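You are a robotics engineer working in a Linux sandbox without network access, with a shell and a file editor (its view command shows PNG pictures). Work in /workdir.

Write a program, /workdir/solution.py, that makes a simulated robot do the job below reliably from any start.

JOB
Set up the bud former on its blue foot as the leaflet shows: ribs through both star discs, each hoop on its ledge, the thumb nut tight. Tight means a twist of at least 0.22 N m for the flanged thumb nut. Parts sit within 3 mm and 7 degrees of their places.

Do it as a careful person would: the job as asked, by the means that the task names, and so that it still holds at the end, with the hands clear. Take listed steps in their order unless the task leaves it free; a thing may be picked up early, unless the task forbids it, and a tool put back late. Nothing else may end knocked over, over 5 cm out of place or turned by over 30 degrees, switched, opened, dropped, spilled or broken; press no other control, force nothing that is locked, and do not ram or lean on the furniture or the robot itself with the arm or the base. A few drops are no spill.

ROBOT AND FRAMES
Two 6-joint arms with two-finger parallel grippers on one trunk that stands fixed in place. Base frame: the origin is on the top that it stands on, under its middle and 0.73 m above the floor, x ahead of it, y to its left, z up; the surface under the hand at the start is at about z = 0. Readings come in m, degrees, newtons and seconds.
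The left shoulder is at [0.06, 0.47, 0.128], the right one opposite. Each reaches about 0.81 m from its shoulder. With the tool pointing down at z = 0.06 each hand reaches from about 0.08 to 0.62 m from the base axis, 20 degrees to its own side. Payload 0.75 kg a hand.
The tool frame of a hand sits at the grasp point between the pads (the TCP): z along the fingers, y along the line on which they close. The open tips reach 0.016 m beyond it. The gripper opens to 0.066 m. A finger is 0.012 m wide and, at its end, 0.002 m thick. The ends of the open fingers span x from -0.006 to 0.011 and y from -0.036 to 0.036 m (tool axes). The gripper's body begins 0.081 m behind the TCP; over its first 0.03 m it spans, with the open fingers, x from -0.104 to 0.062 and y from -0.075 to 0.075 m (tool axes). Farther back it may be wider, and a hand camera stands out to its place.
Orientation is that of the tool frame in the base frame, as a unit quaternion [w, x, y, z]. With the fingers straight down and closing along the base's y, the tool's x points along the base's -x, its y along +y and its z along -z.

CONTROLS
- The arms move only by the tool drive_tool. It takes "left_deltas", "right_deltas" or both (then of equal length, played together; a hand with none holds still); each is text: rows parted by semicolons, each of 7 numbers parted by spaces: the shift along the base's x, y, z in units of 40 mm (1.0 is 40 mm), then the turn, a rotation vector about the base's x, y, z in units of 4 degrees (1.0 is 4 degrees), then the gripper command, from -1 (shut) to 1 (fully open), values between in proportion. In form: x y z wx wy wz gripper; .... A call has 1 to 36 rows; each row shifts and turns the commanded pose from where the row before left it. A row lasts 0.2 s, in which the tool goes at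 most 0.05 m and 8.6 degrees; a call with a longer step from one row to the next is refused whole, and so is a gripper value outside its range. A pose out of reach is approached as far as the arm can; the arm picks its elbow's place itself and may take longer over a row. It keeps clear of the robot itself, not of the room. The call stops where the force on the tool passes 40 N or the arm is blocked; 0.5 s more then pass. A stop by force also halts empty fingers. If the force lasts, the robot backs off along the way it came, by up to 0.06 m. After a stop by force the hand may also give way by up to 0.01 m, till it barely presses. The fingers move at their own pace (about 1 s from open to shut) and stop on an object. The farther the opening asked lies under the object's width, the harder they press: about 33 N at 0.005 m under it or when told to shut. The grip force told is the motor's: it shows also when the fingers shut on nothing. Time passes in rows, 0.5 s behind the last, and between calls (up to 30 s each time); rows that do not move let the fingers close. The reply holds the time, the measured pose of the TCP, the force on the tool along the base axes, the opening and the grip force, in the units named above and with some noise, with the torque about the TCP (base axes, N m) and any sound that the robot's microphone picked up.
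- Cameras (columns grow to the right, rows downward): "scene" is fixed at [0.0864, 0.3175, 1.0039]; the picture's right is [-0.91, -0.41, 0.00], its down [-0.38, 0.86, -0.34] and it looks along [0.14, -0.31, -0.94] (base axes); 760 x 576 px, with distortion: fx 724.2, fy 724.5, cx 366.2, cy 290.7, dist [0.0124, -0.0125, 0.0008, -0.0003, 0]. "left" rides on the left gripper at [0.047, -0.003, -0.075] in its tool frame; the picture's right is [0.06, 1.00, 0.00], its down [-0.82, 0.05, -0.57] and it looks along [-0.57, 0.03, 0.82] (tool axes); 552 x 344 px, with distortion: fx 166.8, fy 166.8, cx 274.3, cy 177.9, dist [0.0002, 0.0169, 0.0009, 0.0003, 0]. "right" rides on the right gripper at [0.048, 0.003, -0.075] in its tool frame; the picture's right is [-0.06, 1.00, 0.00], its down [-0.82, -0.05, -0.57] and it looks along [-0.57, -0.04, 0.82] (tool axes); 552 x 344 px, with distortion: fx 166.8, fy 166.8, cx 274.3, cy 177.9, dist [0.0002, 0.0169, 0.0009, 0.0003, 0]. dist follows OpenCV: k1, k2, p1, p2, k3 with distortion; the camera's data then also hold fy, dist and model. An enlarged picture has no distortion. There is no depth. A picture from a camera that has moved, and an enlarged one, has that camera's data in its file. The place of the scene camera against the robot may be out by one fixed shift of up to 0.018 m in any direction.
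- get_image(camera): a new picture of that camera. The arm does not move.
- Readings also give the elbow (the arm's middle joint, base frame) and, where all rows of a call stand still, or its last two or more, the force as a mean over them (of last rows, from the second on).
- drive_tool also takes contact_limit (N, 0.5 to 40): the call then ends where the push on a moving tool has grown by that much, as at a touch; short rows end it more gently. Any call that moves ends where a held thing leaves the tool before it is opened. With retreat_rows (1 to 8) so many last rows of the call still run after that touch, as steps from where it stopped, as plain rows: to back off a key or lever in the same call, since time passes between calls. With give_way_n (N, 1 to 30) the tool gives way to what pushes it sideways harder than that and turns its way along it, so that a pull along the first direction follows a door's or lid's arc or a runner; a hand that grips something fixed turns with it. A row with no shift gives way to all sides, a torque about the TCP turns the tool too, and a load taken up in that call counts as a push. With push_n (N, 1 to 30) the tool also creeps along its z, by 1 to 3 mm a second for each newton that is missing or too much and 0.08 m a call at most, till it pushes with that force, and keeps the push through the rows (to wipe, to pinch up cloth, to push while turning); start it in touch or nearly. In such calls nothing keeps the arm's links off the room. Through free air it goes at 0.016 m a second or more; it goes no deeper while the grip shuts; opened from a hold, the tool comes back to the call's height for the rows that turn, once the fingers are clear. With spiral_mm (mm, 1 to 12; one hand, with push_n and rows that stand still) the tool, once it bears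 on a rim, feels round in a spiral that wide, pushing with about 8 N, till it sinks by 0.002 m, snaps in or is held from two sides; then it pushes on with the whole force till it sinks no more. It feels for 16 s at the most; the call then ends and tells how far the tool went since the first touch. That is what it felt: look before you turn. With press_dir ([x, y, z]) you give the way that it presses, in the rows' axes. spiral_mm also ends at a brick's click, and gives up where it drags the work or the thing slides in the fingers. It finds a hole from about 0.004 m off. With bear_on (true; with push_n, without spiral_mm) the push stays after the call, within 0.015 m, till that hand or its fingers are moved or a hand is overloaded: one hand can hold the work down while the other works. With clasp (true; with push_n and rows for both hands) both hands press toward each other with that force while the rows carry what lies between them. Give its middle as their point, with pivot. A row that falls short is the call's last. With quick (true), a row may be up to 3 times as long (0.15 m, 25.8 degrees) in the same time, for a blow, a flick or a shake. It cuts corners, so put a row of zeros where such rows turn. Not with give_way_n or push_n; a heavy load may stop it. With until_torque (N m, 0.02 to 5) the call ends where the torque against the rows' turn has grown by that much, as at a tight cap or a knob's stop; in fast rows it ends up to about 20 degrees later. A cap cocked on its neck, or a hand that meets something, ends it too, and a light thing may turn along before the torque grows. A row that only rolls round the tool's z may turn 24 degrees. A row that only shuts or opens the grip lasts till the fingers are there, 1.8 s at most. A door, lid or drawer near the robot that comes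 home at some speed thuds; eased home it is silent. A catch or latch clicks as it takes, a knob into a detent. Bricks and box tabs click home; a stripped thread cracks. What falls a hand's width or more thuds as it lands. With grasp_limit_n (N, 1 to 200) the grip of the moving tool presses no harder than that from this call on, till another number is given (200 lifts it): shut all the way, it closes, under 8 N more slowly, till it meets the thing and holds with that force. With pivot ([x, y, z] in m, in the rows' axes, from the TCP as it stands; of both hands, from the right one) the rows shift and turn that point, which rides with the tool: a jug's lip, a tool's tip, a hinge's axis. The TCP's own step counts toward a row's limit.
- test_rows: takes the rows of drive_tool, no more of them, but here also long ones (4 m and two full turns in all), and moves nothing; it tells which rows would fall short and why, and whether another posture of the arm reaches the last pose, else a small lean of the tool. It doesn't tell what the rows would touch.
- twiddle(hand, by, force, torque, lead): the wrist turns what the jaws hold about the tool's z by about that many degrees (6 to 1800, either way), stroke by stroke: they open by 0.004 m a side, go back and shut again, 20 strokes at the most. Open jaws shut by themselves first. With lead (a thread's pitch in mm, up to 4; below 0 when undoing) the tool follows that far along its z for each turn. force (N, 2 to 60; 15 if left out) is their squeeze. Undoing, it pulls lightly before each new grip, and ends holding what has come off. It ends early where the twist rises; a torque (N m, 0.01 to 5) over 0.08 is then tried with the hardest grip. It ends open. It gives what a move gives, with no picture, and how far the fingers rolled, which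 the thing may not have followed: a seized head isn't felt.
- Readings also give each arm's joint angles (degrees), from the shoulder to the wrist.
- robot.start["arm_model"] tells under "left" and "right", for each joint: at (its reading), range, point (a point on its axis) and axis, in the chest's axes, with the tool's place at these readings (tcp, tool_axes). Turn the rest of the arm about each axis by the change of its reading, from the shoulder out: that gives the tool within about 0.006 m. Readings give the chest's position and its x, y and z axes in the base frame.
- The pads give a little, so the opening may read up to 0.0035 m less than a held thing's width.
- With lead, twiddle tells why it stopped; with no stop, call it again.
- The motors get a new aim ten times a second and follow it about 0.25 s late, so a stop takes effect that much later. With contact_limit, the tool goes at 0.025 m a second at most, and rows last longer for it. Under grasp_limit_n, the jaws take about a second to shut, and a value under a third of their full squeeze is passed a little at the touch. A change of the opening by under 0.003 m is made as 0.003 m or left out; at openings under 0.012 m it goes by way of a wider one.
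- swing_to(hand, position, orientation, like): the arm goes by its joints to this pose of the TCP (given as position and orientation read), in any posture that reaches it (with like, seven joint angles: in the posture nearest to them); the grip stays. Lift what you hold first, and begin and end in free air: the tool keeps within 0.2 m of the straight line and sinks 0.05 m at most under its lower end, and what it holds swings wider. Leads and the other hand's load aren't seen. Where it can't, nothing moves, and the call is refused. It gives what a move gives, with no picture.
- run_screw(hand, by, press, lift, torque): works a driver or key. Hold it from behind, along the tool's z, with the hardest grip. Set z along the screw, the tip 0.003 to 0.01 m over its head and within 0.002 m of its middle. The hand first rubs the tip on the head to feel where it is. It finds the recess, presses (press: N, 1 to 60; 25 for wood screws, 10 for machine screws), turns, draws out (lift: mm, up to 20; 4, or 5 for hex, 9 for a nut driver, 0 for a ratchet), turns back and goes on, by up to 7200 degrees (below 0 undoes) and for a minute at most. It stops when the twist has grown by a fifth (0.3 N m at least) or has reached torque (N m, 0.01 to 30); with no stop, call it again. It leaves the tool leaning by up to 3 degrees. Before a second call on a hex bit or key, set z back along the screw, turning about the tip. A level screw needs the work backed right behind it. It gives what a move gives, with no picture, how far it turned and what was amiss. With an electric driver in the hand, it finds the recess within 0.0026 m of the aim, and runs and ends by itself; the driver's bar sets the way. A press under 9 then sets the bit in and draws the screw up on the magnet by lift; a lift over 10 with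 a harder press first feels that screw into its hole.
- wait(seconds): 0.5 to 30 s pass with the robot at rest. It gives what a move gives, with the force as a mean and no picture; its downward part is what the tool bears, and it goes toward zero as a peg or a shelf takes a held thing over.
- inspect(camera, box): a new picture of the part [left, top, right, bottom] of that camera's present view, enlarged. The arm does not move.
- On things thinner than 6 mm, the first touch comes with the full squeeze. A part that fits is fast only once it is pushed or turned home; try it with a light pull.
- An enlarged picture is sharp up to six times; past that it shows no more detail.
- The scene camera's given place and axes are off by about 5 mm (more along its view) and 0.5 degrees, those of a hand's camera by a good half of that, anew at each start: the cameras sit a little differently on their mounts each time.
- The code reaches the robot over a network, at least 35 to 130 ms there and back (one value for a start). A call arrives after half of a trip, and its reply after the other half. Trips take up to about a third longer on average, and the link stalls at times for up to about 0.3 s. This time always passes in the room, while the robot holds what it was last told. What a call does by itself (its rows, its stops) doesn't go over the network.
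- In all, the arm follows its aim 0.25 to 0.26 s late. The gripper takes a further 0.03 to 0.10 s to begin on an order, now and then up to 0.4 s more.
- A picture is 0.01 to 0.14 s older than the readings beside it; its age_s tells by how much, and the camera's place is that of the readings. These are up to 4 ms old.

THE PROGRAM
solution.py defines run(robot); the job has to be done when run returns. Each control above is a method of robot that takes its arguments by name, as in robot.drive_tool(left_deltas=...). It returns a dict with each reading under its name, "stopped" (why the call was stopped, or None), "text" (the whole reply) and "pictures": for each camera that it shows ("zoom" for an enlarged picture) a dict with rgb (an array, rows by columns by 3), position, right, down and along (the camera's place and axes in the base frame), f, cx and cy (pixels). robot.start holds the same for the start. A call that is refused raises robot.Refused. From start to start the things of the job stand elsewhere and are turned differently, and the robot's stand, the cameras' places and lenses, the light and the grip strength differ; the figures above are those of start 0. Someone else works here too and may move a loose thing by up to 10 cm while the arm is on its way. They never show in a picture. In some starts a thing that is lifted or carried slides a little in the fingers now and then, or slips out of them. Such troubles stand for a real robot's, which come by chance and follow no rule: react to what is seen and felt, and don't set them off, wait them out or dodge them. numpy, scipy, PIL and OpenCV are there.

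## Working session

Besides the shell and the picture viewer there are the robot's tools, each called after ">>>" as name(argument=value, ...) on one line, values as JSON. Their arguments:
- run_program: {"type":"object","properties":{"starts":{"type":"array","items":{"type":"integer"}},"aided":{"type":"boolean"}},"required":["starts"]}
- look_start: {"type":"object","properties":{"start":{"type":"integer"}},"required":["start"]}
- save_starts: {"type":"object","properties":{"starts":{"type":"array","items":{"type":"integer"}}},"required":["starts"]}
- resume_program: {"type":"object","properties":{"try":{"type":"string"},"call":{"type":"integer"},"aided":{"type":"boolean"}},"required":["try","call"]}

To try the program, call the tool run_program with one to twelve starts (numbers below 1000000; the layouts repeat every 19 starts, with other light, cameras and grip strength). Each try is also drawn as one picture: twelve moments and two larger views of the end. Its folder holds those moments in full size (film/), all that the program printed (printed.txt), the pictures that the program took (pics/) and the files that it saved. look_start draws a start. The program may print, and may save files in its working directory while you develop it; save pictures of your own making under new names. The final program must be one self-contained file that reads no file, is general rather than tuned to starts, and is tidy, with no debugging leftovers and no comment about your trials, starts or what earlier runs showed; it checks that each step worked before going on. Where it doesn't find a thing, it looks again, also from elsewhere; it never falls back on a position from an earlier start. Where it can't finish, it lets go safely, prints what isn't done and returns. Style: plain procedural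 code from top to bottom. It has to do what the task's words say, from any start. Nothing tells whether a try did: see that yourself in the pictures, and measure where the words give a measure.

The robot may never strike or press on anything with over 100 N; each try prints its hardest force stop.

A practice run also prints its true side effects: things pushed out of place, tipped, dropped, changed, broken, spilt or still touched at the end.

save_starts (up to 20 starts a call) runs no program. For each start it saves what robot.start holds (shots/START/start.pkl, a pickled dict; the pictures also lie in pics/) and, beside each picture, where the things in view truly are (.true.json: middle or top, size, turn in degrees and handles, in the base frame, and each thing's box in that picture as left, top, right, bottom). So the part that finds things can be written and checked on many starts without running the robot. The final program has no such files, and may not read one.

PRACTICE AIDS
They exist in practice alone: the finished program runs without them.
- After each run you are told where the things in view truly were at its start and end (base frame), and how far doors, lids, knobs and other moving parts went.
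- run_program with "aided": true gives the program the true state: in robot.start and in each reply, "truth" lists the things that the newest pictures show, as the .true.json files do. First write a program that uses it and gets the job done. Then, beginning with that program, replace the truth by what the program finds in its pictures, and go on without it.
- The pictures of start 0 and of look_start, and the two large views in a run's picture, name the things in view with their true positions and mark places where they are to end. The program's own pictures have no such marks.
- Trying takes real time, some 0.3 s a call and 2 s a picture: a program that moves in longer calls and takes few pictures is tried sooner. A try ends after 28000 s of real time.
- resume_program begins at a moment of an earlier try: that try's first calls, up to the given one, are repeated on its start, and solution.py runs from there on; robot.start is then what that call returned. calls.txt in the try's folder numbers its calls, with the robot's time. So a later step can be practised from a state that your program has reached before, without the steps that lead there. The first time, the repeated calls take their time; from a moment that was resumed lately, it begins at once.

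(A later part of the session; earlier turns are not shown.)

```bash
cd /workdir && cat src/d_arm.py src/e_move.py src/f_look.py
```

```text
# ---------------------------------------------------------------- the arms' geometry

# Joints: the waist's azimuth, the upper arm's lean, the elbow's bend, and the wrist's roll, pitch and twist.
LOWEST = np.array([-125, -40, 8, -150, 16, -163])
HIGHEST = np.array([125, 78, 152, 150, 122, 163])
FRICTION = np.array([0.19, 0.67, 0.3, 0.2, 0.27, 0.25])
SAG = np.array([0, -0.95, -0.45, -0.4, -0.15, 0])
AIM_DOUBT = np.diag(np.square([8, 8, 10, 1.5, 1.5, 1.5]))
ROW_GRAIN = np.array([0.1, 0.1, 0.1, 0.01, 0.01, 0.01])
FULL_OPENING = 66.0
FINGERTIPS = np.array([2.5, 0, 16])


def finger_shape(side):
    cuts = [prism(np.array([(x0, y0), (x1, y0), (x1, y1), (x0, y1)]) * (1, side), z, z)
            for x0, x1, y0, y1, z in ((-2.6, 7.6, 0, 1.7, 16), (-19.5, 16.4, 4.8, 21.8, -29.4), (-31, 31, 7, 30, -48), (-31, 31, 9, 31, -81))]
    return shape([np.vstack(cuts[:2]), np.vstack(cuts[1:])], 3)


FINGERS = {side: finger_shape(side) for side in (1, -1)}
GRIPPER = shape([block(-36, 36, -79, 79, -138, -77), block(-112, 66, -31, 31, -145, -72), block(-48, 48, -48, 48, -235, -135)], 4)
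FOREARM = shape([block(-50, 50, -50, 50, -330, 30)], 8)

state = {}
arms = {}
things = {}
fixtures = {}
chance = np.random.default_rng(0)


def make_arm(model, chest):
    """An arm's size, and its calibration: joint offsets, the camera's offset on its mount, and the joints' sag."""
    point, tcp = np.array(model["point"]) * 1000, np.array(model["tcp"]) * 1000
    return dict(shoulder=point[1] + np.array(chest) * 1000, upper=norm(point[3] - point[1]), fore=norm(point[5] - point[3]),
                hand=norm(tcp - point[5]), cal=np.zeros(16), tips=[], doubt=AIM_DOUBT,
                grip=1.0, load=None, hold=SAME, width=FULL_OPENING)


def links(arm, q):
    """Poses of the forearm at the wrist and of the tool."""
    elbow = pose(arm["shoulder"], (0, 0, q[0])) @ pose(turn=(0, q[1], 0)) @ pose((0, 0, arm["upper"]), (0, q[2], 0))
    wrist = elbow @ pose((0, 0, arm["fore"]), (0, 0, q[3]))
    return wrist, wrist @ pose(turn=(0, q[4], 0)) @ pose((0, 0, arm["hand"]), (0, 0, q[5]))


def joints_for(arm, T):
    """Elbow-up joint angles that put the tool at T; the arm is stretched where T is out of reach."""
    d = T[:3, 3] - arm["hand"] * T[:3, 2] - arm["shoulder"]
    a, b = arm["upper"], arm["fore"]
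    c = min(max(norm(d), 50), a + b - 1e-3)
    bend = np.degrees(np.arccos((c * c - a * a - b * b) / (2 * a * b)))
    lean = np.degrees(np.arccos(unit(d)[2]) - np.arccos((a * a + c * c - b * b) / (2 * a * c)))
    W = (spin(azimuth(d)) @ pose(turn=(0, lean + bend, 0)))[:3, :3].T @ T[:3, :3]
    return np.array([azimuth(d), lean, bend, azimuth(W[:, 2]), tilt_of(W), azimuth(W[2] * (-1, 1, 0))])


def leverage(q):
    """How hard the arm's weight pulls on each joint, as a share of the most that it can."""
    lean, fore, roll, pitch = np.radians([q[1], q[1] + q[2], q[3], q[4]])
    return np.array([0, np.sin(lean), np.sin(fore), -np.sin(fore) * np.sin(roll) * np.sin(pitch),
                     np.sin(fore) * np.cos(roll) * np.cos(pitch) + np.cos(fore) * np.sin(pitch), 0])


def joint_errors(cal, q):
    """How far the joints truly are from what their motors read: a fixed offset and a sag under weight."""
    return cal[:6] + np.r_[0, cal[12:], 0] * leverage(q)


def tool_at(arm, q):
    """Where the tool truly is when the motors read q."""
    return links(arm, q + joint_errors(arm["cal"], q))[1]


def joints_to(arm, T):
    """What the motors must read for the tool to be truly at T."""
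    q = joints_for(arm, T)
    return q - joint_errors(arm["cal"], q - arm["cal"][:6])


def eased(arm, T, slack):
    """The pose T; where the arm would be near full stretch, tipped toward the shoulder by up to the slack."""
    reach = T[:3, 3] - arm["hand"] * T[:3, 2] - arm["shoulder"]
    axis, excess = np.cross(T[:3, 2], unit(reach)), norm(reach) + 3 * (1 + slack) - arm["upper"] - arm["fore"]
    return nudged(T, np.r_[0, 0, 0, unit(axis) * min(slack, np.degrees(excess / arm["hand"] / norm(axis)))]) if excess > 0 else T


def backed(arm, T, far):
    """The tool drawn back from the pose T."""
    return eased(arm, T @ pose(-far * Z), far / 10)


def strain(arm, q):
    """How awkward a posture is; endless beyond the joints' ranges or with the elbow out to the side of the table."""
    spare = np.minimum(q - LOWEST, HIGHEST - q)
    sideways = arm["upper"] * np.sin(np.radians(q[1] - 11)) * np.sin(np.radians(q[0])) * np.sign(arm["shoulder"][1])
    if spare.min() < -2.5 * bool(arm["load"]) or sideways > 60 + 10 * bool(arm["load"]):
        return np.inf
    return np.exp(-spare / 12).sum() + 32 * np.exp(-spare[2] / 6) + (q[3] / 120) ** 2


def hand_solids(tool, opening):
    return [(body, tool @ pose((0, side * opening / 2, 0))) for side, body in FINGERS.items()] + [(GRIPPER, tool)]


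def solids(arm, q, opening):
    wrist, tool = links(arm, q + joint_errors(arm["cal"], q))
    return hand_solids(tool, opening) + [(FOREARM, wrist)]


# ---------------------------------------------------------------- moving the arms

class Trouble(Exception):
    """A step did not come out as it should."""


def other(hand):
    return "right" if hand == "left" else "left"


def read_pose(hand):
    w, x, y, z = state["readings"][hand + "_orientation"]
    return pose(np.array(state["readings"][hand + "_position"]) * 1000, Rotation.from_quat([x, y, z, w]).as_rotvec(degrees=True))


def joints_now(hand):
    return joints_for(arms[hand], read_pose(hand))


def tool_pose(hand):
    return tool_at(arms[hand], joints_now(hand))


def opening_now(hand):
    return state["readings"][hand + "_grip_width"] * 1000


def play(hand, steps, **options):
    """Drive the hand by the steps, one row each."""
    arm = arms[hand]
    for first in range(0, len(steps), 36):
        rows = ["%.5f %.5f %.5f %.5f %.5f %.5f %.3f" % (*s[:3] / 40, *s[3:] / 4, arm["grip"]) for s in steps[first:first + 36]]
        reply = state["robot"].drive_tool(**{hand + "_deltas": "; ".join(rows)}, **options)
        state["readings"].update(reply)
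        if reply["stopped"]:
            forget_aim(hand)
            raise Trouble(f"the {hand} hand was stopped: {reply['stopped']}")


def drive(hand, path, **options):
    """Command the motors through the joint angles of the path, in steps as fine as the rows can be."""
    arm, steps = arms[hand], []
    if min(q[2] for q in path) < min(6, joints_now(hand)[2] - 2):
        raise Trouble(f"the {hand} arm does not reach that far")
    for q in path:
        T = links(arm, q)[1]
        whole = gap(arm["aim"], T)
        for left in range(int(max(norm(whole[:3]) / 45, norm(whole[3:]) / 8)) + 1, 0, -1):
            steps.append(np.round(gap(arm["aim"], T) / left / ROW_GRAIN) * ROW_GRAIN)
            arm["aim"] = nudged(arm["aim"], steps[-1])
    play(hand, steps, **options)


def lag(q, way):
    """How far each motor trails its command in a posture while it turns that way, by weight and by friction."""
    load = leverage(q)
    sag = SAG * (load + (0, 0.85 * load[2], 0, 0, 0, 0))
    return sag + way * FRICTION * (1 + 0.55 * np.abs(sag))


def forget_aim(hand):
    """Where the command is not known, take it that the arm rests just behind it."""
    q = joints_now(hand)
    arms[hand].update(aim=links(arms[hand], q + lag(q, 0))[1], doubt=AIM_DOUBT)


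def correct_aim(hand, goal, moved):
    """After a move in free air, what the moving joints missed tells where the command really is."""
    arm, q = arms[hand], joints_now(hand)
    miss, T = (q - goal)[moved], links(arm, q)[1]
    H = np.transpose([10 * (joints_for(arm, pose(d[:3]) @ T @ pose(turn=d[3:])) - q) for d in np.eye(6) / 10])[moved]
    P = arm["doubt"] + 0.001 * AIM_DOUBT
    gain = P @ H.T @ np.linalg.inv(H @ P @ H.T + (0.04 + max(np.abs(miss).max() - 1, 0) ** 2) * np.eye(len(H)))
    fix = gain @ miss
    arm.update(aim=pose(fix[:3]) @ arm["aim"] @ pose(turn=fix[3:]), doubt=P - gain @ H @ P)


def follow(hand, path, free=True):
    """Follow the path and come to rest at its end. Each joint is led by as much as it trails its command."""
    ways, before = np.clip(np.diff(path, axis=0) / 0.025, -1, 1), joints_now(hand)
    rows = [q + lag(q, way) for q, way in zip(path[1:], ways)]
    drive(hand, rows + [rows[-1]] * 2 + [path[-1] + lag(path[-1], 0)])
    moved = (np.abs(ways[-4:].mean(0)) == 1) & (np.abs(joints_now(hand) - before) > 0.5)
    if free and moved.any():
        correct_aim(hand, path[-1], moved)


def line(hand, A, B, pace):
    step = gap(A, B)
    count = int(max(norm(step[:3]) / pace, norm(step[3:]) / 3)) + 1
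    return [joints_to(arms[hand], eased(arms[hand], nudged(A, step * k / count), 1.5)) for k in range(count + 1)]


def glide(hand, T, pace=6, free=True):
    """Move the tool straight to T by pace millimetres a row."""
    follow(hand, line(hand, tool_pose(hand), T, pace), free)


def land(hand, T, within, back, point=(0, 0, 0)):
    """Glide to T. The joints stick in short moves, so after a miss at the given point of the tool, go back and return."""
    for tries_left in range(5, -1, -1):
        glide(hand, T, 3)
        miss = apply(inv(T) @ tool_pose(hand), point) - point
        log("land", miss, gap(T, tool_pose(hand))[3:])
        if (np.abs(miss) < within).all() or not tries_left:
            return
        glide(hand, back, 4, False)


def set_jaws(hand, opening):
    arms[hand]["grip"] = np.clip(2 * opening / FULL_OPENING - 1, -1, 1)
    play(hand, [np.zeros(6)])


def body_of(name):
    return KINDS[things[name]["kind"]]["body"]


def part_pose(hand):
    return tool_pose(hand) @ arms[hand]["hold"]


def on_foot(T):
    return things["foot"]["T"] @ T


def bodies(without=()):
    """Shape and pose of each part whose place is known, those in a hand included."""
    for hand, arm in arms.items():
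        if arm["load"]:
            things[arm["load"]]["T"] = part_pose(hand)
    for thing in things.values():
        if thing["seat"] is not None:
            thing["T"] = on_foot(thing["seat"])
    return [(body_of(name), t["T"]) for name, t in things.items() if t["T"] is not None and name not in without]


def obstacles(hand, without=(), other_hand=True):
    """Points on all that the hand must not touch."""
    solid = [*bodies([*without, arms[hand]["load"]]), *fixtures.values()]
    if other_hand:
        solid += solids(arms[other(hand)], joints_now(other(hand)), opening_now(other(hand)))
    return np.vstack([apply(T, body["skin"]) for body, T in solid])


def room(hand, q, cloud):
    """The clearance of the hand and its load in a posture."""
    arm = arms[hand]
    load = [(KINDS[things[arm["load"]]["kind"]]["carried"], tool_at(arm, q) @ arm["hold"])] if arm["load"] else []
    return clearance(load + solids(arm, q, opening_now(hand)), cloud)


def spaced(arm, stops, pace):
    """Joint angles through the stops, about pace millimetres apart at the hand."""
    path = [stops[0]]
    for a, b in zip(stops, stops[1:]):
        places = [tool_at(arm, q) for q in np.linspace(a, b, 5)]
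        steps = np.array([gap(A, B) for A, B in zip(places, places[1:])])
        length = max(norm(steps[:, :3]).sum(), 4 * norm(steps[:, 3:]).sum(), 4 * np.abs(b - a).max())
        path += list(np.linspace(a, b, int(length / pace) + 2)[1:])
    return path


def raised(arm, q, shift):
    """A posture with the hand shifted as far as the arm reaches."""
    T = pose(shift) @ tool_at(arm, q)
    wrist = T[:3, 3] - arm["hand"] * T[:3, 2] - arm["shoulder"]
    high = joints_to(arm, pose(unit(wrist) * min(0, 590 - norm(wrist))) @ T)
    high[5] = q[5] + wrap(high[5] - q[5])
    return np.clip(high, LOWEST + 1, HIGHEST - 1)


def route(hand, goal):
    """Postures on a way to the goal that keeps clear of everything. Branches grow from both ends, upward at first."""
    arm, start, cloud = arms[hand], joints_now(hand), obstacles(hand)
    ends = [(room(hand, q, cloud), tool_at(arm, q)) for q in (start, goal)]

    def clear(q, margin):
        away = [(space, gap(T, tool_at(arm, q))) for space, T in ends]
        needed = min(margin, *[space - 1.5 + 0.12 * max(norm(d[:3]) + norm(d[3:]) - 20, 0) for space, d in away])
        return (strain(arm, np.clip(q, LOWEST, HIGHEST)) < np.inf or np.abs(q - start).max() < 8) and room(hand, q, cloud) >= needed

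    def joined(a, b, margin):
        return all(clear(q, margin) for q in chance.permutation(spaced(arm, [a, b], 12)))

    for margin in (20, 12, 7):
        trees = [[start]], [[goal]]
        for k in range(240):
            tree, branch = trees[k % 2], trees[k % 2][0]
            if k < 12:
                q = raised(arm, branch[0], (0, 0, (0, 30, 60, 100, 150, 200)[k // 2]))
            else:
                branch = tree[chance.integers(len(tree))]
                twisted = branch[-1] + chance.normal(0, (0, 0, 0, 8, 8, 15)) * (k // 2 % 3)
                q = raised(arm, twisted, chance.uniform((-70, -70, 0), (70, 70, 110)))
            if joined(branch[-1], q, margin):
                tree.append(branch + [q] * (k > 1))
                for far in sorted(trees[1 - k % 2], key=lambda b: norm(b[-1] - q))[:7]:
                    if joined(q, far[-1], margin):
                        return (tree[-1] + far[::-1])[::-1 if k % 2 else 1]
    raise Trouble(f"no free way for the {hand} hand")


def travel(hand, goal):
    """Go to a posture by a free way, slowly at its two ends."""
    path = spaced(arms[hand], route(hand, goal), 7)
    picked, k = [], 0
    while k < len(path) - 1:
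        picked.append(path[k])
        k += min(4, 1 + min(k, len(path) - k - 1) // 5)
    follow(hand, picked + [goal])
    if np.abs(joints_now(hand) - goal).max() > 1.5:
        forget_aim(hand)


def park(hand):
    """Bring the hand to rest high above its own side of the table."""
    arm = arms[hand]
    goal = joints_to(arm, pose(arm["shoulder"] + (290, 0, 120), (0, 165, 0)))
    if np.abs(goal - joints_now(hand)).max() > 5:
        travel(hand, goal)


# ---------------------------------------------------------------- cameras and calibration

def eye_pose(arm, q, cal):
    return links(arm, q + joint_errors(cal, q))[1] @ pose(cal[6:9], cal[9:12]) @ arm["mount"]


def picture(camera, points, margin=0):
    """A new view, enlarged to the points and a margin of millimetres round them."""
    whole = dict(state["lenses"][camera])
    if camera in arms:
        whole["T"] = eye_pose(arms[camera], joints_now(camera), arms[camera]["cal"])
    size = np.array(whole["rgb"].shape[1::-1])
    points = np.vstack([np.array(points) + margin * s * whole["T"][:3, k] for s in (-1, 1) for k in (0, 1)])
    uv = np.clip(project(whole, points), 0, size)
    span = np.round(size * np.clip((np.ptp(uv, axis=0) / size).max(), 1 / 6, 1))
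    corner = np.clip(np.round((uv.min(0) + uv.max(0) - span) / 2), 0, size - span)
    state["readings"].update(state["robot"].inspect(camera=camera, box=[int(v) for v in [*corner, *corner + span]]))
    view = dict(make_view(state["readings"]["pictures"]["zoom"]), T=whole["T"])
    view["fingers"] = [b for hand in arms for b in solids(arms[hand], joints_now(hand), opening_now(hand))[:2 if hand == camera else 4]]
    if camera in arms:
        view.update(q=joints_now(camera), T=eye_pose(arms[camera], joints_now(camera), arms[camera]["cal"]))
    return view


def sight_fingers(hand):
    """Note where the camera sees the point between its own fingertips."""
    arm, T = arms[hand], tool_pose(hand)
    view = dict(picture(hand, apply(T, block(-15, 15, -45, 45, -10, 18))), fingers=())
    parts = [(body, pose((0, side * (opening_now(hand) + 1) / 2, 0))) for side, body in FINGERS.items()]
    T, share, _ = match(view, parts, [T], 40, (3, 3, 3, 0.3, 0.3, 0.3))
    log("tips", share, apply(inv(tool_pose(hand)) @ T, FINGERTIPS) - FINGERTIPS)
    if share > 0.75:
        arm["tips"].append(apply(arm["mount"] @ inv(view["T"]) @ T, FINGERTIPS))


def calibrate(hand, view, T, cov):
    """Add a sighting of the foot, and fit both arms' calibration and the foot's place to all sightings so far."""
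    cov = cov + np.diag(np.square([0.3, 0.3, 0.3, 0.08, 0.08, 0.08]))
    state["sightings"].append((hand, view["q"], inv(view["T"]) @ T, np.linalg.cholesky(np.linalg.inv(cov)).T))
    spread = np.tile([3, 1, 1, 4, 3, 3, 3, 3, 3, 0.3, 0.3, 0.3, 0.4, 0.4, 0.4, 0.6], 2)
    F = things["foot"]["T"]

    def misses(x):
        foot, cal = pose((x[32], x[33], 0), (0, 0, x[34])), dict(zip(arms, (x[:16], x[16:32])))
        each = [weight @ gap(foot, eye_pose(arms[h], q, cal[h]) @ seen) for h, q, seen, weight in state["sightings"]]
        each += [2 * (apply(pose(cal[h][6:9], cal[h][9:12]), tips) - FINGERTIPS) for h in arms for tips in arms[h]["tips"]]
        return np.concatenate([x[:32] / spread, (x[32:34] - F[:2, 3]) / 100] + [m / (1 + m @ m / 25) ** 0.25 for m in each])

    x = least_squares(misses, np.r_[arms["left"]["cal"], arms["right"]["cal"], F[:2, 3], azimuth(F[:3, 0])], max_nfev=8).x
    arms["left"]["cal"], arms["right"]["cal"], things["foot"]["T"] = x[:16], x[16:32], pose((x[32], x[33], 0), (0, 0, x[34]))
    view["T"] = eye_pose(arms[hand], view["q"], arms[hand]["cal"])
    log("cal", hand, len(state["sightings"]), x[32:], gap(things["foot"]["T"], view["T"] @ state["sightings"][-1][2]), arms[hand]["cal"])


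def gazing(arm, target, distance, turn, tilt, roll=0):
    """The tool's pose whose camera looks at the target: turned from the arm's own side, tilted from above, and rolled."""
    gaze = spin(azimuth(target - arm["shoulder"]) + turn) @ pose(turn=(0, 180 - tilt, 0)) @ spin(roll)
    return pose(target) @ gaze @ pose((0, 0, -distance), (0, 10, 0)) @ pose(-arm["mount"][:3, 3])


def vantage(hand, target, distance, turn=0, tilt=40, roll=0):
    """A free posture whose camera looks at the target about as asked."""
    arm, cloud, options = arms[hand], obstacles(hand), []
    for far, a, b in product((1, 1.15, 1.3), range(-60, 61, 20), (-20, -10, 0, 10, 20, 30)):
        q = joints_to(arm, gazing(arm, target, far * distance, turn + a, tilt + b, roll))
        options.append((strain(arm, q) + 8 * (far - 1) + abs(a) / 30 + abs(b) / 15, q))
    for cost, q in sorted(options, key=cheapness):
        if cost < np.inf and room(hand, q, cloud) > 25:
            return q
    raise Trouble(f"the {hand} hand finds no place to look from")


def table_grid(spacing):
    """Places on that part of the table where the parts of the kit may lie."""
    back = fixtures["leaflet"][1][0, 3]
    return np.array([(x, y, 0) for x in np.arange(spacing / 2, back + 40, spacing) for y in np.arange(spacing / 2 - 320, 520, spacing)])


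def sight_foot_roughly(hand):
    """The first sighting, while the hand's true direction is unknown: the foot is the large blue patch."""
    F = things["foot"]["T"]
    view = picture(hand, [F[:3, 3]], 170)
    red, green, blue = cv2.GaussianBlur(view["rgb"], (0, 0), 2).astype(np.float32).transpose(2, 0, 1)
    mask = ((blue > 1.25 * red + 5) & (blue > green)).astype(np.float32)
    places = table_grid(6)
    plate = np.array([(x, y, PLATE_TOP) for r in (30, 50, 68) for x, y in circle(r, 12)])
    cover = sample(mask, project(view, places[:, None] + plate)).mean(1)
    place = places[cover >= 0.9 * cover.max()].mean(0)
    poses = [pose(place + far * unit(place - view["T"][:3, 3]), (0, 0, azimuth(F[:3, 0]) + a))
             for far in (-30, -15, 0, 15, 30) for a in range(-20, 21, 5)]
    T, share, _ = match(view, [(body_of("foot"), SAME)], poses, 25, (20, 20, 20, 5, 5, 5), keep=6)
    if not state["sightings"] and cover.max() > 0.3:
        things["foot"]["T"] = pose(place, (0, 0, azimuth(T[:3, 0])))
    return view, T, share


def calibrate_hand(hand):
    """Look at the foot from several sides, since the readings are off by some degrees. Returns the views."""
    foot, views = [(body_of("foot"), SAME)], []
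    set_jaws(hand, FULL_OPENING)
    for turn, tilt, roll in 2 * [(0, 30, 0), (45, 40, 0), (45, 40, 45), (0, 60, 0), (-45, 40, -45), (-45, 40, 0), (0, 30, 60), (0, 30, -60)]:
        F = things["foot"]["T"]
        travel(hand, vantage(hand, F[:3, 3] + 50 * Z, 290 if views else 400, turn, tilt, roll))
        sight_fingers(hand)
        if views:
            view = picture(hand, [F[:3, 3] + 10 * Z, F[:3, 3] + 110 * Z], 80)
            T, share, _ = match(view, foot, [F @ spin(a) for a in (-4, -2, 0, 2, 4)], 60, (12, 12, 12, 3, 3, 3), keep=5)
        else:
            view, T, share = sight_foot_roughly(hand)
        keep("cal", view, share=share, T=T)
        if share > 0.5:
            calibrate(hand, view, *fit([view], foot, T, (20, 20, 20, 5, 5, 5), (), (3, 2, 2))[::2])
            views.append(view)
        if len(views) == 7:
            return views
    raise Trouble(f"the {hand} camera does not find the foot")
```

```bash
cd /workdir && cat src/g_find.py src/h_plan.py
```

```text
# ---------------------------------------------------------------- finding the parts

MAP_PIXEL = 1.25


def missing(names):
    return [name for name in names if things[name]["T"] is None]


def pending(kind):
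    return [name for name, thing in things.items() if thing["kind"] == kind and thing["seat"] is None]


def racked():
    return [name for name in RIBS if not things[name]["touched"]]


def lose(name):
    """The part is not where it was thought to be."""
    things[name].update(last=[things[name]["T"]], T=None, seat=None)


def find_leaflet(view):
    poses = [pose((540, y, 0), (0, 0, a)) for y in (-100, 0, 100) for a in range(-12, 13, 2)]
    T, share, _ = match(view, [(LEAFLET, SAME)], poses, 70, (50, 60, 3, 0.5, 0.5, 6))
    log("leaflet", T[:3, 3], share)
    return pose(-10 * X) @ levelled(T) if share > 0.4 else None


def top_view(views, middle, half, level, dark):
    """The views laid flat on a level with their edges averaged. For a dark part, darkness and its outline count too."""
    size = (2 * half + 1, 2 * half + 1)
    top = dict(T=pose(middle + (level + 5000) * Z, (180, 0, 0)), rgb=np.zeros(size, np.uint8), f=5000 / MAP_PIXEL, centre=half, dist=None)
    total, count = np.zeros((9, *size), np.float32), np.full(size, 0.3, np.float32)
    for view in views:
        free = np.full(view["rgb"].shape[:2], 255, np.uint8)
        for (body, T), part in product(view["fingers"][:2], (slice(0, 16), slice(16, 32))):
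            cv2.fillConvexPoly(free, cv2.convexHull(project(view, apply(T, body["corners"][part])).astype(np.int32)), 0)
        square = prism(circle(100, 4), level, level)[:4] + view["T"][:3, 3] * (1, 1, 0)
        flatten = cv2.getPerspectiveTransform(*[project(v, square).astype(np.float32) for v in (view, top)])
        free = cv2.erode(cv2.warpPerspective(free, flatten, size), np.ones((15, 15), np.uint8))
        x, y, w, h = cv2.boundingRect(free)
        if w and h:
            crop = np.s_[y:y + h, x:x + w]
            flat = cv2.warpPerspective(cv2.GaussianBlur(view["rgb"], (0, 0), 0.8), flatten, size)[crop]
            red, seen = flat[..., 0], free[crop] > 0
            for layer, values in zip(total, [*edge_maps(slopes_of(flat), 1.2), red < 0.8 * np.median(red[seen])]):
                layer[crop] += values * seen
            count[crop] += seen
    total /= count
    for layer, values in zip(total, edge_maps(slopes_of(200 + 52 * total[8] ** 2), 1.2) if dark else ()):
        layer += 2 * values
    return dict(top, maps=total[:8]), cv2.blur(total[8], (11, 11)) if dark else np.ones(size)


def taken(points):
    """Which of the points lie within something known, behind the robot or behind the leaflet."""
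    solid = [(KINDS[t["kind"]]["hull"], t["T"]) for t in things.values() if t["T"] is not None and "hoop" not in t["kind"]]
    out = (points[..., 0] < 0) | (apply(inv(fixtures["leaflet"][1]), points)[..., 0] > 0)
    for body, T in [*solid, *fixtures.values()]:
        near = norm(points - apply(T, body["middle"])) < body["radius"]
        for planes in body["planes"]:
            out[near] |= (apply(inv(T), points[near]) @ planes[:, :3].T + planes[:, 3]).max(1) < 0
    return out


def candidates(kind, views, middle, reach):
    """Free places where the outline of a part at rest suits the views best."""
    body, pixels, found = KINDS[kind]["body"], int(reach / MAP_PIXEL), []
    u, v = np.meshgrid(*2 * [np.linspace(-reach, reach, pixels // 2)])
    for level, rests in KINDS[kind]["rests"].items():
        top, darkness = top_view(views, middle, pixels + 64, level, "sleeve" in kind)
        free = ~taken(middle + np.dstack([u, -v, np.full(u.shape, apply(rests[0], body["middle"])[2])]))
        weight = darkness[64:-64, 64:-64] * cv2.resize(free.astype(np.float32), (2 * pixels + 1, 2 * pixels + 1))
        best = []
        for T in slide(top, [(body, SAME)], [pose(middle) @ R for R in rests], pixels, keep=60, most=120, weight=weight):
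            if all(norm(apply(T, body["middle"]) - apply(B, body["middle"])) > 8 for B in best):
                best.append(T)
        found += best[:4]
    return found


def weigh(views, parts, T, spread):
    """Fit the parts to all views. They differ a little in their errors, so each one judges the result on its own."""
    T = fit(views, parts, T, spread, bodies(), (6, 4, 3, 2))[0]
    counts = [len(seen_edges(v, [(b, T @ P) for b, P in parts], [*bodies(), *v["fingers"]])[0]) for v in views]
    shares = [n * match(v, parts, [T], 9, (2, 2, 1, 0.2, 0.2, 0.2), bodies(), 1)[1] for v, n in zip(views, counts) if n]
    return T, sum(shares) / (sum(counts) + 10)


def identify(names, views, middle, reach):
    """Give each of these parts the free place that the views bear out best, if any does."""
    fits = [(name, *weigh(views, [(body_of(name), SAME)], T, (6, 6, 10, 12, 12, 6) if things[name]["touched"] else (4, 4, 1, 1, 1, 6)))
            for name in names for T in things[name]["last"] + candidates(things[name]["kind"], views, middle, reach)]
    for name, T, share in sorted(fits, key=lambda f: -f[2]):
        log("cand", name, T[:3, 3], share)
        if things[name]["T"] is None and share > 0.62 and taken(apply(T, body_of(name)["skin"]) + 3 * Z).mean() < 0.15:
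            things[name]["T"] = squared(views, things[name]["kind"], T)


def identify_rack(views, middle, reach):
    """The rack looks much the same turned round or a place farther on; the ribs in it tell."""
    rib, slots = body_of(RIBS[0]), np.array([RIBS.index(name) for name in racked()])
    parts = [(body_of("rack"), SAME)] + [(rib, pose((0, k * RACK_PITCH, 0))) for k in slots]
    poses = [T @ inv(RACK_MIDDLE) @ spin(a) @ RACK_MIDDLE for T in candidates("rack", views, middle, reach) for a in (0, 180)]
    fits = [fit(views, parts, T, (4, 4, 1, 0.3, 0.3, 2), bodies(), (6, 4, 3, 2)) for T in poses]
    T = max(fits, key=lambda f: f[1], default=[SAME])[0]
    shares = [weigh(views, [(rib, SAME)], T @ pose((0, k * RACK_PITCH, 0)), (1, 1, 1, 0.3, 0.3, 0.3))[1] for k in range(-2, 10)]
    first = max(range(5), key=lambda k: np.take(shares, slots + k).sum())
    log("rack", np.array(shares))
    if np.take(shares, slots + first).max() > 0.6:
        things["rack"]["T"] = T = T @ pose((0, (first - 2) * RACK_PITCH, 0))
        for k in slots:
            things[RIBS[k]]["T"] = T @ pose((0, k * RACK_PITCH, 0))


def refine_leaflet(views):
    parts, rough = [(LEAFLET, SAME)], fixtures["leaflet"][1]
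    fits = [fit(views, parts, rough @ pose((x, y, 0)), (5, 10, 1, 0.5, 0.5, 2)) for x in range(-18, 37, 6) for y in (-12, 0, 12)]
    T, share = weigh(views, parts, max(fits, key=lambda f: f[1])[0], (5, 10, 1, 0.5, 0.5, 2))
    log("leaflet", rough[:3, 3], T[:3, 3], share)
    if share > 0.6:
        fixtures["leaflet"] = LEAFLET, T


def add_stand(name, first, second, pieces):
    """A stand that reaches from under one part to under another."""
    if name not in fixtures and not missing([first, second]):
        a, b = things[first]["T"][:3, 3], things[second]["T"][:3, 3]
        fixtures[name] = shape(pieces(norm(b - a)), 1), pose(a * (1, 1, 0), (0, 0, azimuth(b - a)))


def peg_board(length):
    return [block(-42, length + 42, -32, 32, 0, 12)] + [rod(5, 12, 32, 12) + k * length / 3 * X for k in (1, 2)]


def hoop_rails(length):
    return [block(-78, length + 68, y0, y1, 0, top) for y0, y1, top in ((-30, 30, 12), (-26, -17, 27.5), (17, 26, 27.5))]


def identify_all(views):
    middle, reach = np.array([290.0, 100.0, 0.0]), 420
    if missing(racked()):
        for name in ["rack", *racked()]:
            things[name]["T"] = None
        identify_rack(views, middle, reach)
    for group in (("wide disc", "narrow disc", *HOOPS), ("short sleeve", "long sleeve", "nut", *missing(RIBS)[:1])):
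        identify(missing(group), views, middle, reach)
        add_stand("board", "wide disc", "narrow disc", peg_board)
        add_stand("rails", "large hoop", "middle hoop", hoop_rails)


def survey_views(hand, places):
    views = []
    for place in places:
        try:
            travel(hand, vantage(hand, place, 380, 0, 10))
        except Trouble:
            continue
        views.append(picture(hand, [place], 150))
        keep("survey", views[-1])
    return views


def survey_places(hand, shift=0):
    """A round over the hand's half of the table."""
    rows = (-20, -200) if hand == "right" else (150, 350)
    return [np.array([x + shift, y + shift, 0.0]) for y, order in zip(rows, (1, -1)) for x in (130, 300, 450)[::order]]


def survey(mishaps):
    """Calibrate both hands on the foot, and find all the parts."""
    things["foot"]["T"], state["sightings"], views = pose((320, 0, 0) + 50 * bool(mishaps) * heading(120 * mishaps)), [], []
    fixtures["unseen"] = shape([block(40, 540, -330, 440, 0, 165)], 8), SAME
    for hand in arms:
        park(hand)
    for hand in ("right", "left"):
        sightings = calibrate_hand(hand)
        views += [(hand, view) for view in survey_views(hand, survey_places(hand))]
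        park(hand)
    for hand, view in views:
        view["T"] = eye_pose(arms[hand], view["q"], arms[hand]["cal"])
    views = [view for _, view in views]
    things["foot"]["T"] = squared(sightings, "foot", things["foot"]["T"])
    del fixtures["unseen"]
    refine_leaflet(views)
    identify_all(views)
    find_again([name for name in things if name != "rack"])


def nearest_hand(place):
    return min(arms, key=lambda hand: norm(place - arms[hand]["shoulder"]))


def find_again(names):
    """Look for those of the parts that are missing: round the place where each was last, then all over the table."""
    for name in missing(names):
        for T in things[name]["last"]:
            place = apply(T, body_of(name)["middle"]) * (1, 1, 0)
            hand = nearest_hand(place)
            park(other(hand))
            identify([name], survey_views(hand, [place + 70 * heading(a) for a in (0, 120, 240)]), place, 160)
    for shift in (50, -50):
        if missing(names):
            views = []
            for hand in arms:
                park(other(hand))
                views += survey_views(hand, survey_places(hand, shift))
            identify_all(views)


def find_foot(hand):
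    """The foot stands loose, so it may have been moved. Till a rib locks the discs, only the sockets tell its turn."""
    F = levelled(things["foot"]["T"])
    travel(hand, vantage(hand, F[:3, 3] + 50 * Z, 350, 0, 25))
    view = picture(hand, [F[:3, 3] + 10 * Z, F[:3, 3] + 110 * Z], 170)
    poses = [pose((x, y, 0)) @ F @ spin(a) for x, y, a in product((-80, 0, 80), (-80, 0, 80), range(-20, 21, 5))]
    T, share, _ = match(view, assembly(), poses, 50 * view["f"][0] / 350, (40, 40, 2, 0.4, 0.4, 5), keep=6)
    log("refoot", share, gap(F, T))
    keep("refoot", view, name="foot", T=T, share=share)
    if share > 0.5:
        things["foot"]["T"] = T
    if share > 0.5 and pending("rib") == RIBS:
        view, poses = picture(hand, [T[:3, 3] + 20 * Z], 70), [T @ spin(a) for a in range(-6, 7, 2)]
        things["foot"]["T"] = match(view, assembly()[:1], poses, 10, (2, 2, 2, 0.4, 0.4, 2), bodies(["foot"]), 6)[0]
        log("refoot2", gap(F, things["foot"]["T"]))
        keep("refoot2", view, name="foot", T=things["foot"]["T"], share=share)


def start_up(robot):
    start = robot.start
    state.update(robot=robot, readings=dict(start), observer=None,
                 lenses={c: make_view(p) for c, p in start["pictures"].items()})
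    for hand in ("left", "right"):
        arm = arms[hand] = make_arm(start["arm_model"][hand], start["chest position"])
        arm.update(aim=read_pose(hand), mount=inv(read_pose(hand)) @ state["lenses"][hand]["T"])
        fixtures[hand + " base"] = shape([rod(110, 0, 25), rod(70, 25, 170)], 6), pose(arm["shoulder"] * (1, 1, 0))
    for name in [*KINDS, *RIBS]:
        if name != "rib":
            things[name] = dict(kind="rib" if name.startswith("rib") else name, T=None, seat=None, last=[], touched=False)
    fixtures["mast"] = shape([rod(50, 0, 55), rod(40, 55, 110), apply(pose((0, 0, 90), (0, -19, 0)), rod(24, 0, 600))], 4), SAME
    fixtures["other work"] = shape([block(170, 700, -800, -330, 0, 110)], 8), SAME
    fixtures["other leaflet"] = LEAFLET, pose((470, -560, 0))
    leaflet = find_leaflet(state["lenses"]["scene"])
    fixtures["leaflet"] = LEAFLET, pose((470, 0, 0)) if leaflet is None else leaflet


# ---------------------------------------------------------------- choosing a hand and a grasp

HANDOVER_COST = 12


def jaws_for(width):
    return min(width + (10 if width < 10 else 14), FULL_OPENING)


def seats(name):
    """The poses that a part may take next in the former, in the foot's frame, each with a cost."""
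    kind = things[name]["kind"]
    height = pose((0, 0, SEAT_HEIGHTS[kind]))
    if kind in HOOPS:
        return [(0, height @ spin(a + 22.5)) for a in range(0, 360, 45)]
    if kind != "rib":
        return [(0, height @ S) for S in KINDS[kind]["turns"] if S[2, 2] > 0]
    # The far sockets are filled first, since the hands cannot reach them over other ribs.
    used = [azimuth(t["seat"][:3, 0]) for t in things.values() if t["kind"] == "rib" and t["seat"] is not None]
    free = [height @ spin(a) for a in range(0, 360, 45) if all(abs(wrap(a - b)) > 20 for b in used)]
    farthest = max(on_foot(S)[0, 0] for S in free)
    delay = 20 if farthest > 0.5 else 5
    return [(delay * (on_foot(S)[0, 0] < farthest - 0.2), S) for S in free if used or on_foot(S)[0, 0] == farthest]


def rib_pose(seat, out, side, up=20, lean=0, yaw=0):
    """A rib off its seat: outward, sideways and upward, leaning out and turned about its inner edge."""
    return on_foot(seat) @ pose((20 + out, side, up + 20), (0, lean, 0)) @ spin(yaw) @ pose((-20, 0, -20))


def hoop_pose(kind, T, angle):
    """A hoop held at one side may droop. Moved on this arc about its far side at T, that side comes to rest there."""
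    return T @ pose(2 * KINDS[kind]["radius"] * (heading(angle) - X)[[2, 0, 1]] + 1.5 * Y)


def way_in(kind, seat, drop, yaw=0):
    """Poses of a part on its way to its seat, or to where it is let go to slide down the rest of the way."""
    if kind == "rib":
        return [rib_pose(seat, 34, 0, 20, 4), rib_pose(seat, 22, -yaw / 5, 20, 4, yaw), rib_pose(seat, 0, 0), on_foot(seat)]
    if kind in HOOPS:
        angles = np.linspace(60, np.degrees(np.arcsin(max(drop, 4) / (2 * KINDS[kind]["radius"]))), 7)
        return [pose(15 * Z) @ hoop_pose(kind, on_foot(seat), 60)] + [hoop_pose(kind, on_foot(seat), a) for a in angles]
    return [pose((0, 0, z)) @ on_foot(seat) for z in np.linspace(ROD_TOP + 14 - seat[2, 3], drop, 5)]


def way_out(kind, T):
    """Poses of a part that is lifted from where it rests."""
    if kind in HOOPS:
        return [hoop_pose(kind, T, a) for a in (10, 20, 30, 40)] + [pose(z * Z) @ hoop_pose(kind, T, 40) for z in (20, 45)]
    return [pose(32 * Z) @ T]


def reach_lane(hand, P, width):
    """Poses of the tool with the jaws' opening, in to a grasp or back from it."""
    return [(backed(arms[hand], P, far), jaws_for(width)) for far in (0, 50, 25, 12)]


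def lane_strain(hand, lane):
    arm, total, first = arms[hand], 0, None
    for T, _ in lane:
        q = joints_to(arm, T)
        first = q if first is None else first
        total = max(total, strain(arm, q) if np.abs(q - first).max() < 60 else np.inf)
        if total == np.inf:
            break
    return total


def crowding(groups, cloud, needed=1):
    """What the lack of room costs for these groups of solids; endless where one of them touches the cloud."""
    least = 40
    for group in groups:
        least = min(least, clearance(group, cloud))
        if least < needed:
            return np.inf
    return 4 * np.exp(-least / 3)


def best_lane(hand, options, cloud):
    """The cheapest of the (cost, lane, result) options, with the arm's strain and the lack of room counted in.

    A part never sits in the fingers quite as planned, so a hand that already holds one makes do with less.
    """
    arm, best = arms[hand], (np.inf, None)
    for cost, lane, result in sorted(((c + lane_strain(hand, lane), lane, result) for c, lane, result in options), key=cheapness):
        if cost >= best[0]:
            break
        groups = (solids(arm, joints_to(arm, T), gape) for T, gape in lane)
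        best = min(best, (cost + crowding(groups, cloud, -1.5 if arm["load"] else 1), result), key=cheapness)
    return best


def best_pick(hand, name, G, width, cloud):
    """The cost of picking up the part with a grasp, and which of the part's own turns suits best."""
    kind, T = things[name]["kind"], things[name]["T"]
    return best_lane(hand, [(0, reach_lane(hand, T @ S @ G, width) + [(P @ G, width) for P in way_out(kind, T @ S)[::-2]], S)
                            for S in KINDS[kind]["turns"]], cloud)


def best_place(hand, name, G, width, cloud):
    """The cost of setting the part with a grasp, its seat, how far above that to let it go, and how to turn a rib."""
    kind, options = things[name]["kind"], []
    manners = {"rib": [(0, 10), (0, -10)], "nut": [(0, 0)]}.get(kind, [(drop, 0) for drop in (0, 8, 16, 24, 32, 44)])
    for cost, seat in seats(name):
        for drop, yaw in manners:
            way = [(eased(arms[hand], T @ G, 0 if k else 4), width) for k, T in enumerate(way_in(kind, seat, drop, yaw))]
            if lane_strain(hand, way[:1]) == np.inf:
                break
            options.append((cost + (drop / 16) ** 2, reach_lane(hand, way[-1][0], width) + way, (seat, drop, yaw)))
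    return best_lane(hand, options, cloud)


def placings(hand, name):
    """The part's grasps, each with its cost for setting the part with this hand; high where it cannot."""
    cloud = obstacles(hand, [name], False)
    return [(cost + min(best_place(hand, name, G, width, cloud)[0], 30 + chance.uniform(0, 5)), width, G)
            for cost, width, G in KINDS[things[name]["kind"]]["grasps"]]


def meeting_place(giver, name, first, second):
    """The cost and pose of the part in the air, where the giver and the other hand can both have their (grasp, width)."""
    hands = {giver: first, other(giver): second}
    across = unit(hands["right"][0][:3, 2] - hands["left"][0][:3, 2] + 1e-3)
    align = pose(turn=unit(np.cross(across, Y) + 1e-6) * np.degrees(np.arccos(across @ Y))) @ pose(-body_of(name)["middle"])
    options = []
    for _ in range(400):
        T = pose(chance.uniform((170, -200, 200), (400, 250, 330)), chance.normal(0, 20, 3)) @ pose(turn=chance.uniform(0, 360) * Y) @ align
        options.append((sum(lane_strain(hand, reach_lane(hand, T @ G, width)[:2]) for hand, (G, width) in hands.items()), T))
    cloud = obstacles(giver, [name], False)
    for cost, T in sorted(options, key=cheapness):
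        both = [solids(arms[hand], joints_to(arms[hand], T @ G), width) for hand, (G, width) in hands.items()]
        if cost < np.inf and clearance([*both[0], *both[1], (body_of(name), T)], cloud) > 30:
            return cost, T
    return np.inf, None


def opened_hand(P, width):
    """The hand's solids at a grasp and on the way to it."""
    return [hand_solids(P @ pose(-far * Z), jaws_for(width)) for far in (0, 25, 50, 12)]


def plan_handover(giver, name, G, width, takes):
    """The cost of passing a part held by a grasp to the other hand, where they meet, and which of the takes it uses."""
    aloft, options, best = pose((0, 0, 1000)), [], (np.inf, None)
    cloud = np.vstack([apply(T, body["skin"]) for group in opened_hand(aloft @ G, width)[:2] for body, T in group])
    for cost, take_width, take in sorted(takes, key=cheapness):
        for S in KINDS[things[name]["kind"]]["turns"] if len(options) < 12 else ():
            tight = 3 * crowding(opened_hand(aloft @ S @ take, take_width), cloud)
            options += [(cost + tight, S, take, take_width)] if tight < 4 else []
    for cost, S, take, take_width in sorted(options, key=cheapness):
        if cost + 1 < best[0]:
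            meeting, T = meeting_place(giver, name, (G, width), (S @ take, take_width))
            best = min(best, (cost + meeting, (T, S, take, take_width)), key=cheapness)
    return best


def plan_pick(name, whim):
    """Which hand takes the part and how, if any can. After a mishap, whim brings other choices into play."""
    grasps = sorted(((c + chance.uniform(0, whim), w, G) for c, w, G in KINDS[things[name]["kind"]]["grasps"]), key=cheapness)
    clouds, picks, best = {hand: obstacles(hand, [name], False) for hand in arms}, [], (np.inf, None)
    for (cost, width, G), hand in product(grasps, arms):
        picking, turn = best_pick(hand, name, G, width, clouds[hand]) if cost < best[0] else (np.inf, None)
        if cost + picking < best[0]:
            picks.append((cost + picking, (hand, name, turn, G, width)))
            best = min(best, (cost + picking + best_place(hand, name, G, width, clouds[hand])[0], picks[-1][1]), key=cheapness)
    takes = {hand: placings(other(hand), name) for hand in arms} if best[0] > HANDOVER_COST + 3 else {}
    for cost, (hand, _, turn, G, width) in sorted(picks, key=cheapness) if takes else ():
        if cost + HANDOVER_COST + min(takes[hand], key=cheapness)[0] + 1 < best[0]:
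            cost += HANDOVER_COST + plan_handover(hand, name, G, width, takes[hand])[0]
            best = min(best, (cost, (hand, name, turn, G, width)), key=cheapness)
    log("PLAN", name, best[0], best[1] and (best[1][0], best[1][4], round(180 - tilt_of(best[1][3])), best[1][3][:3, 3]))
    return best[1]
```

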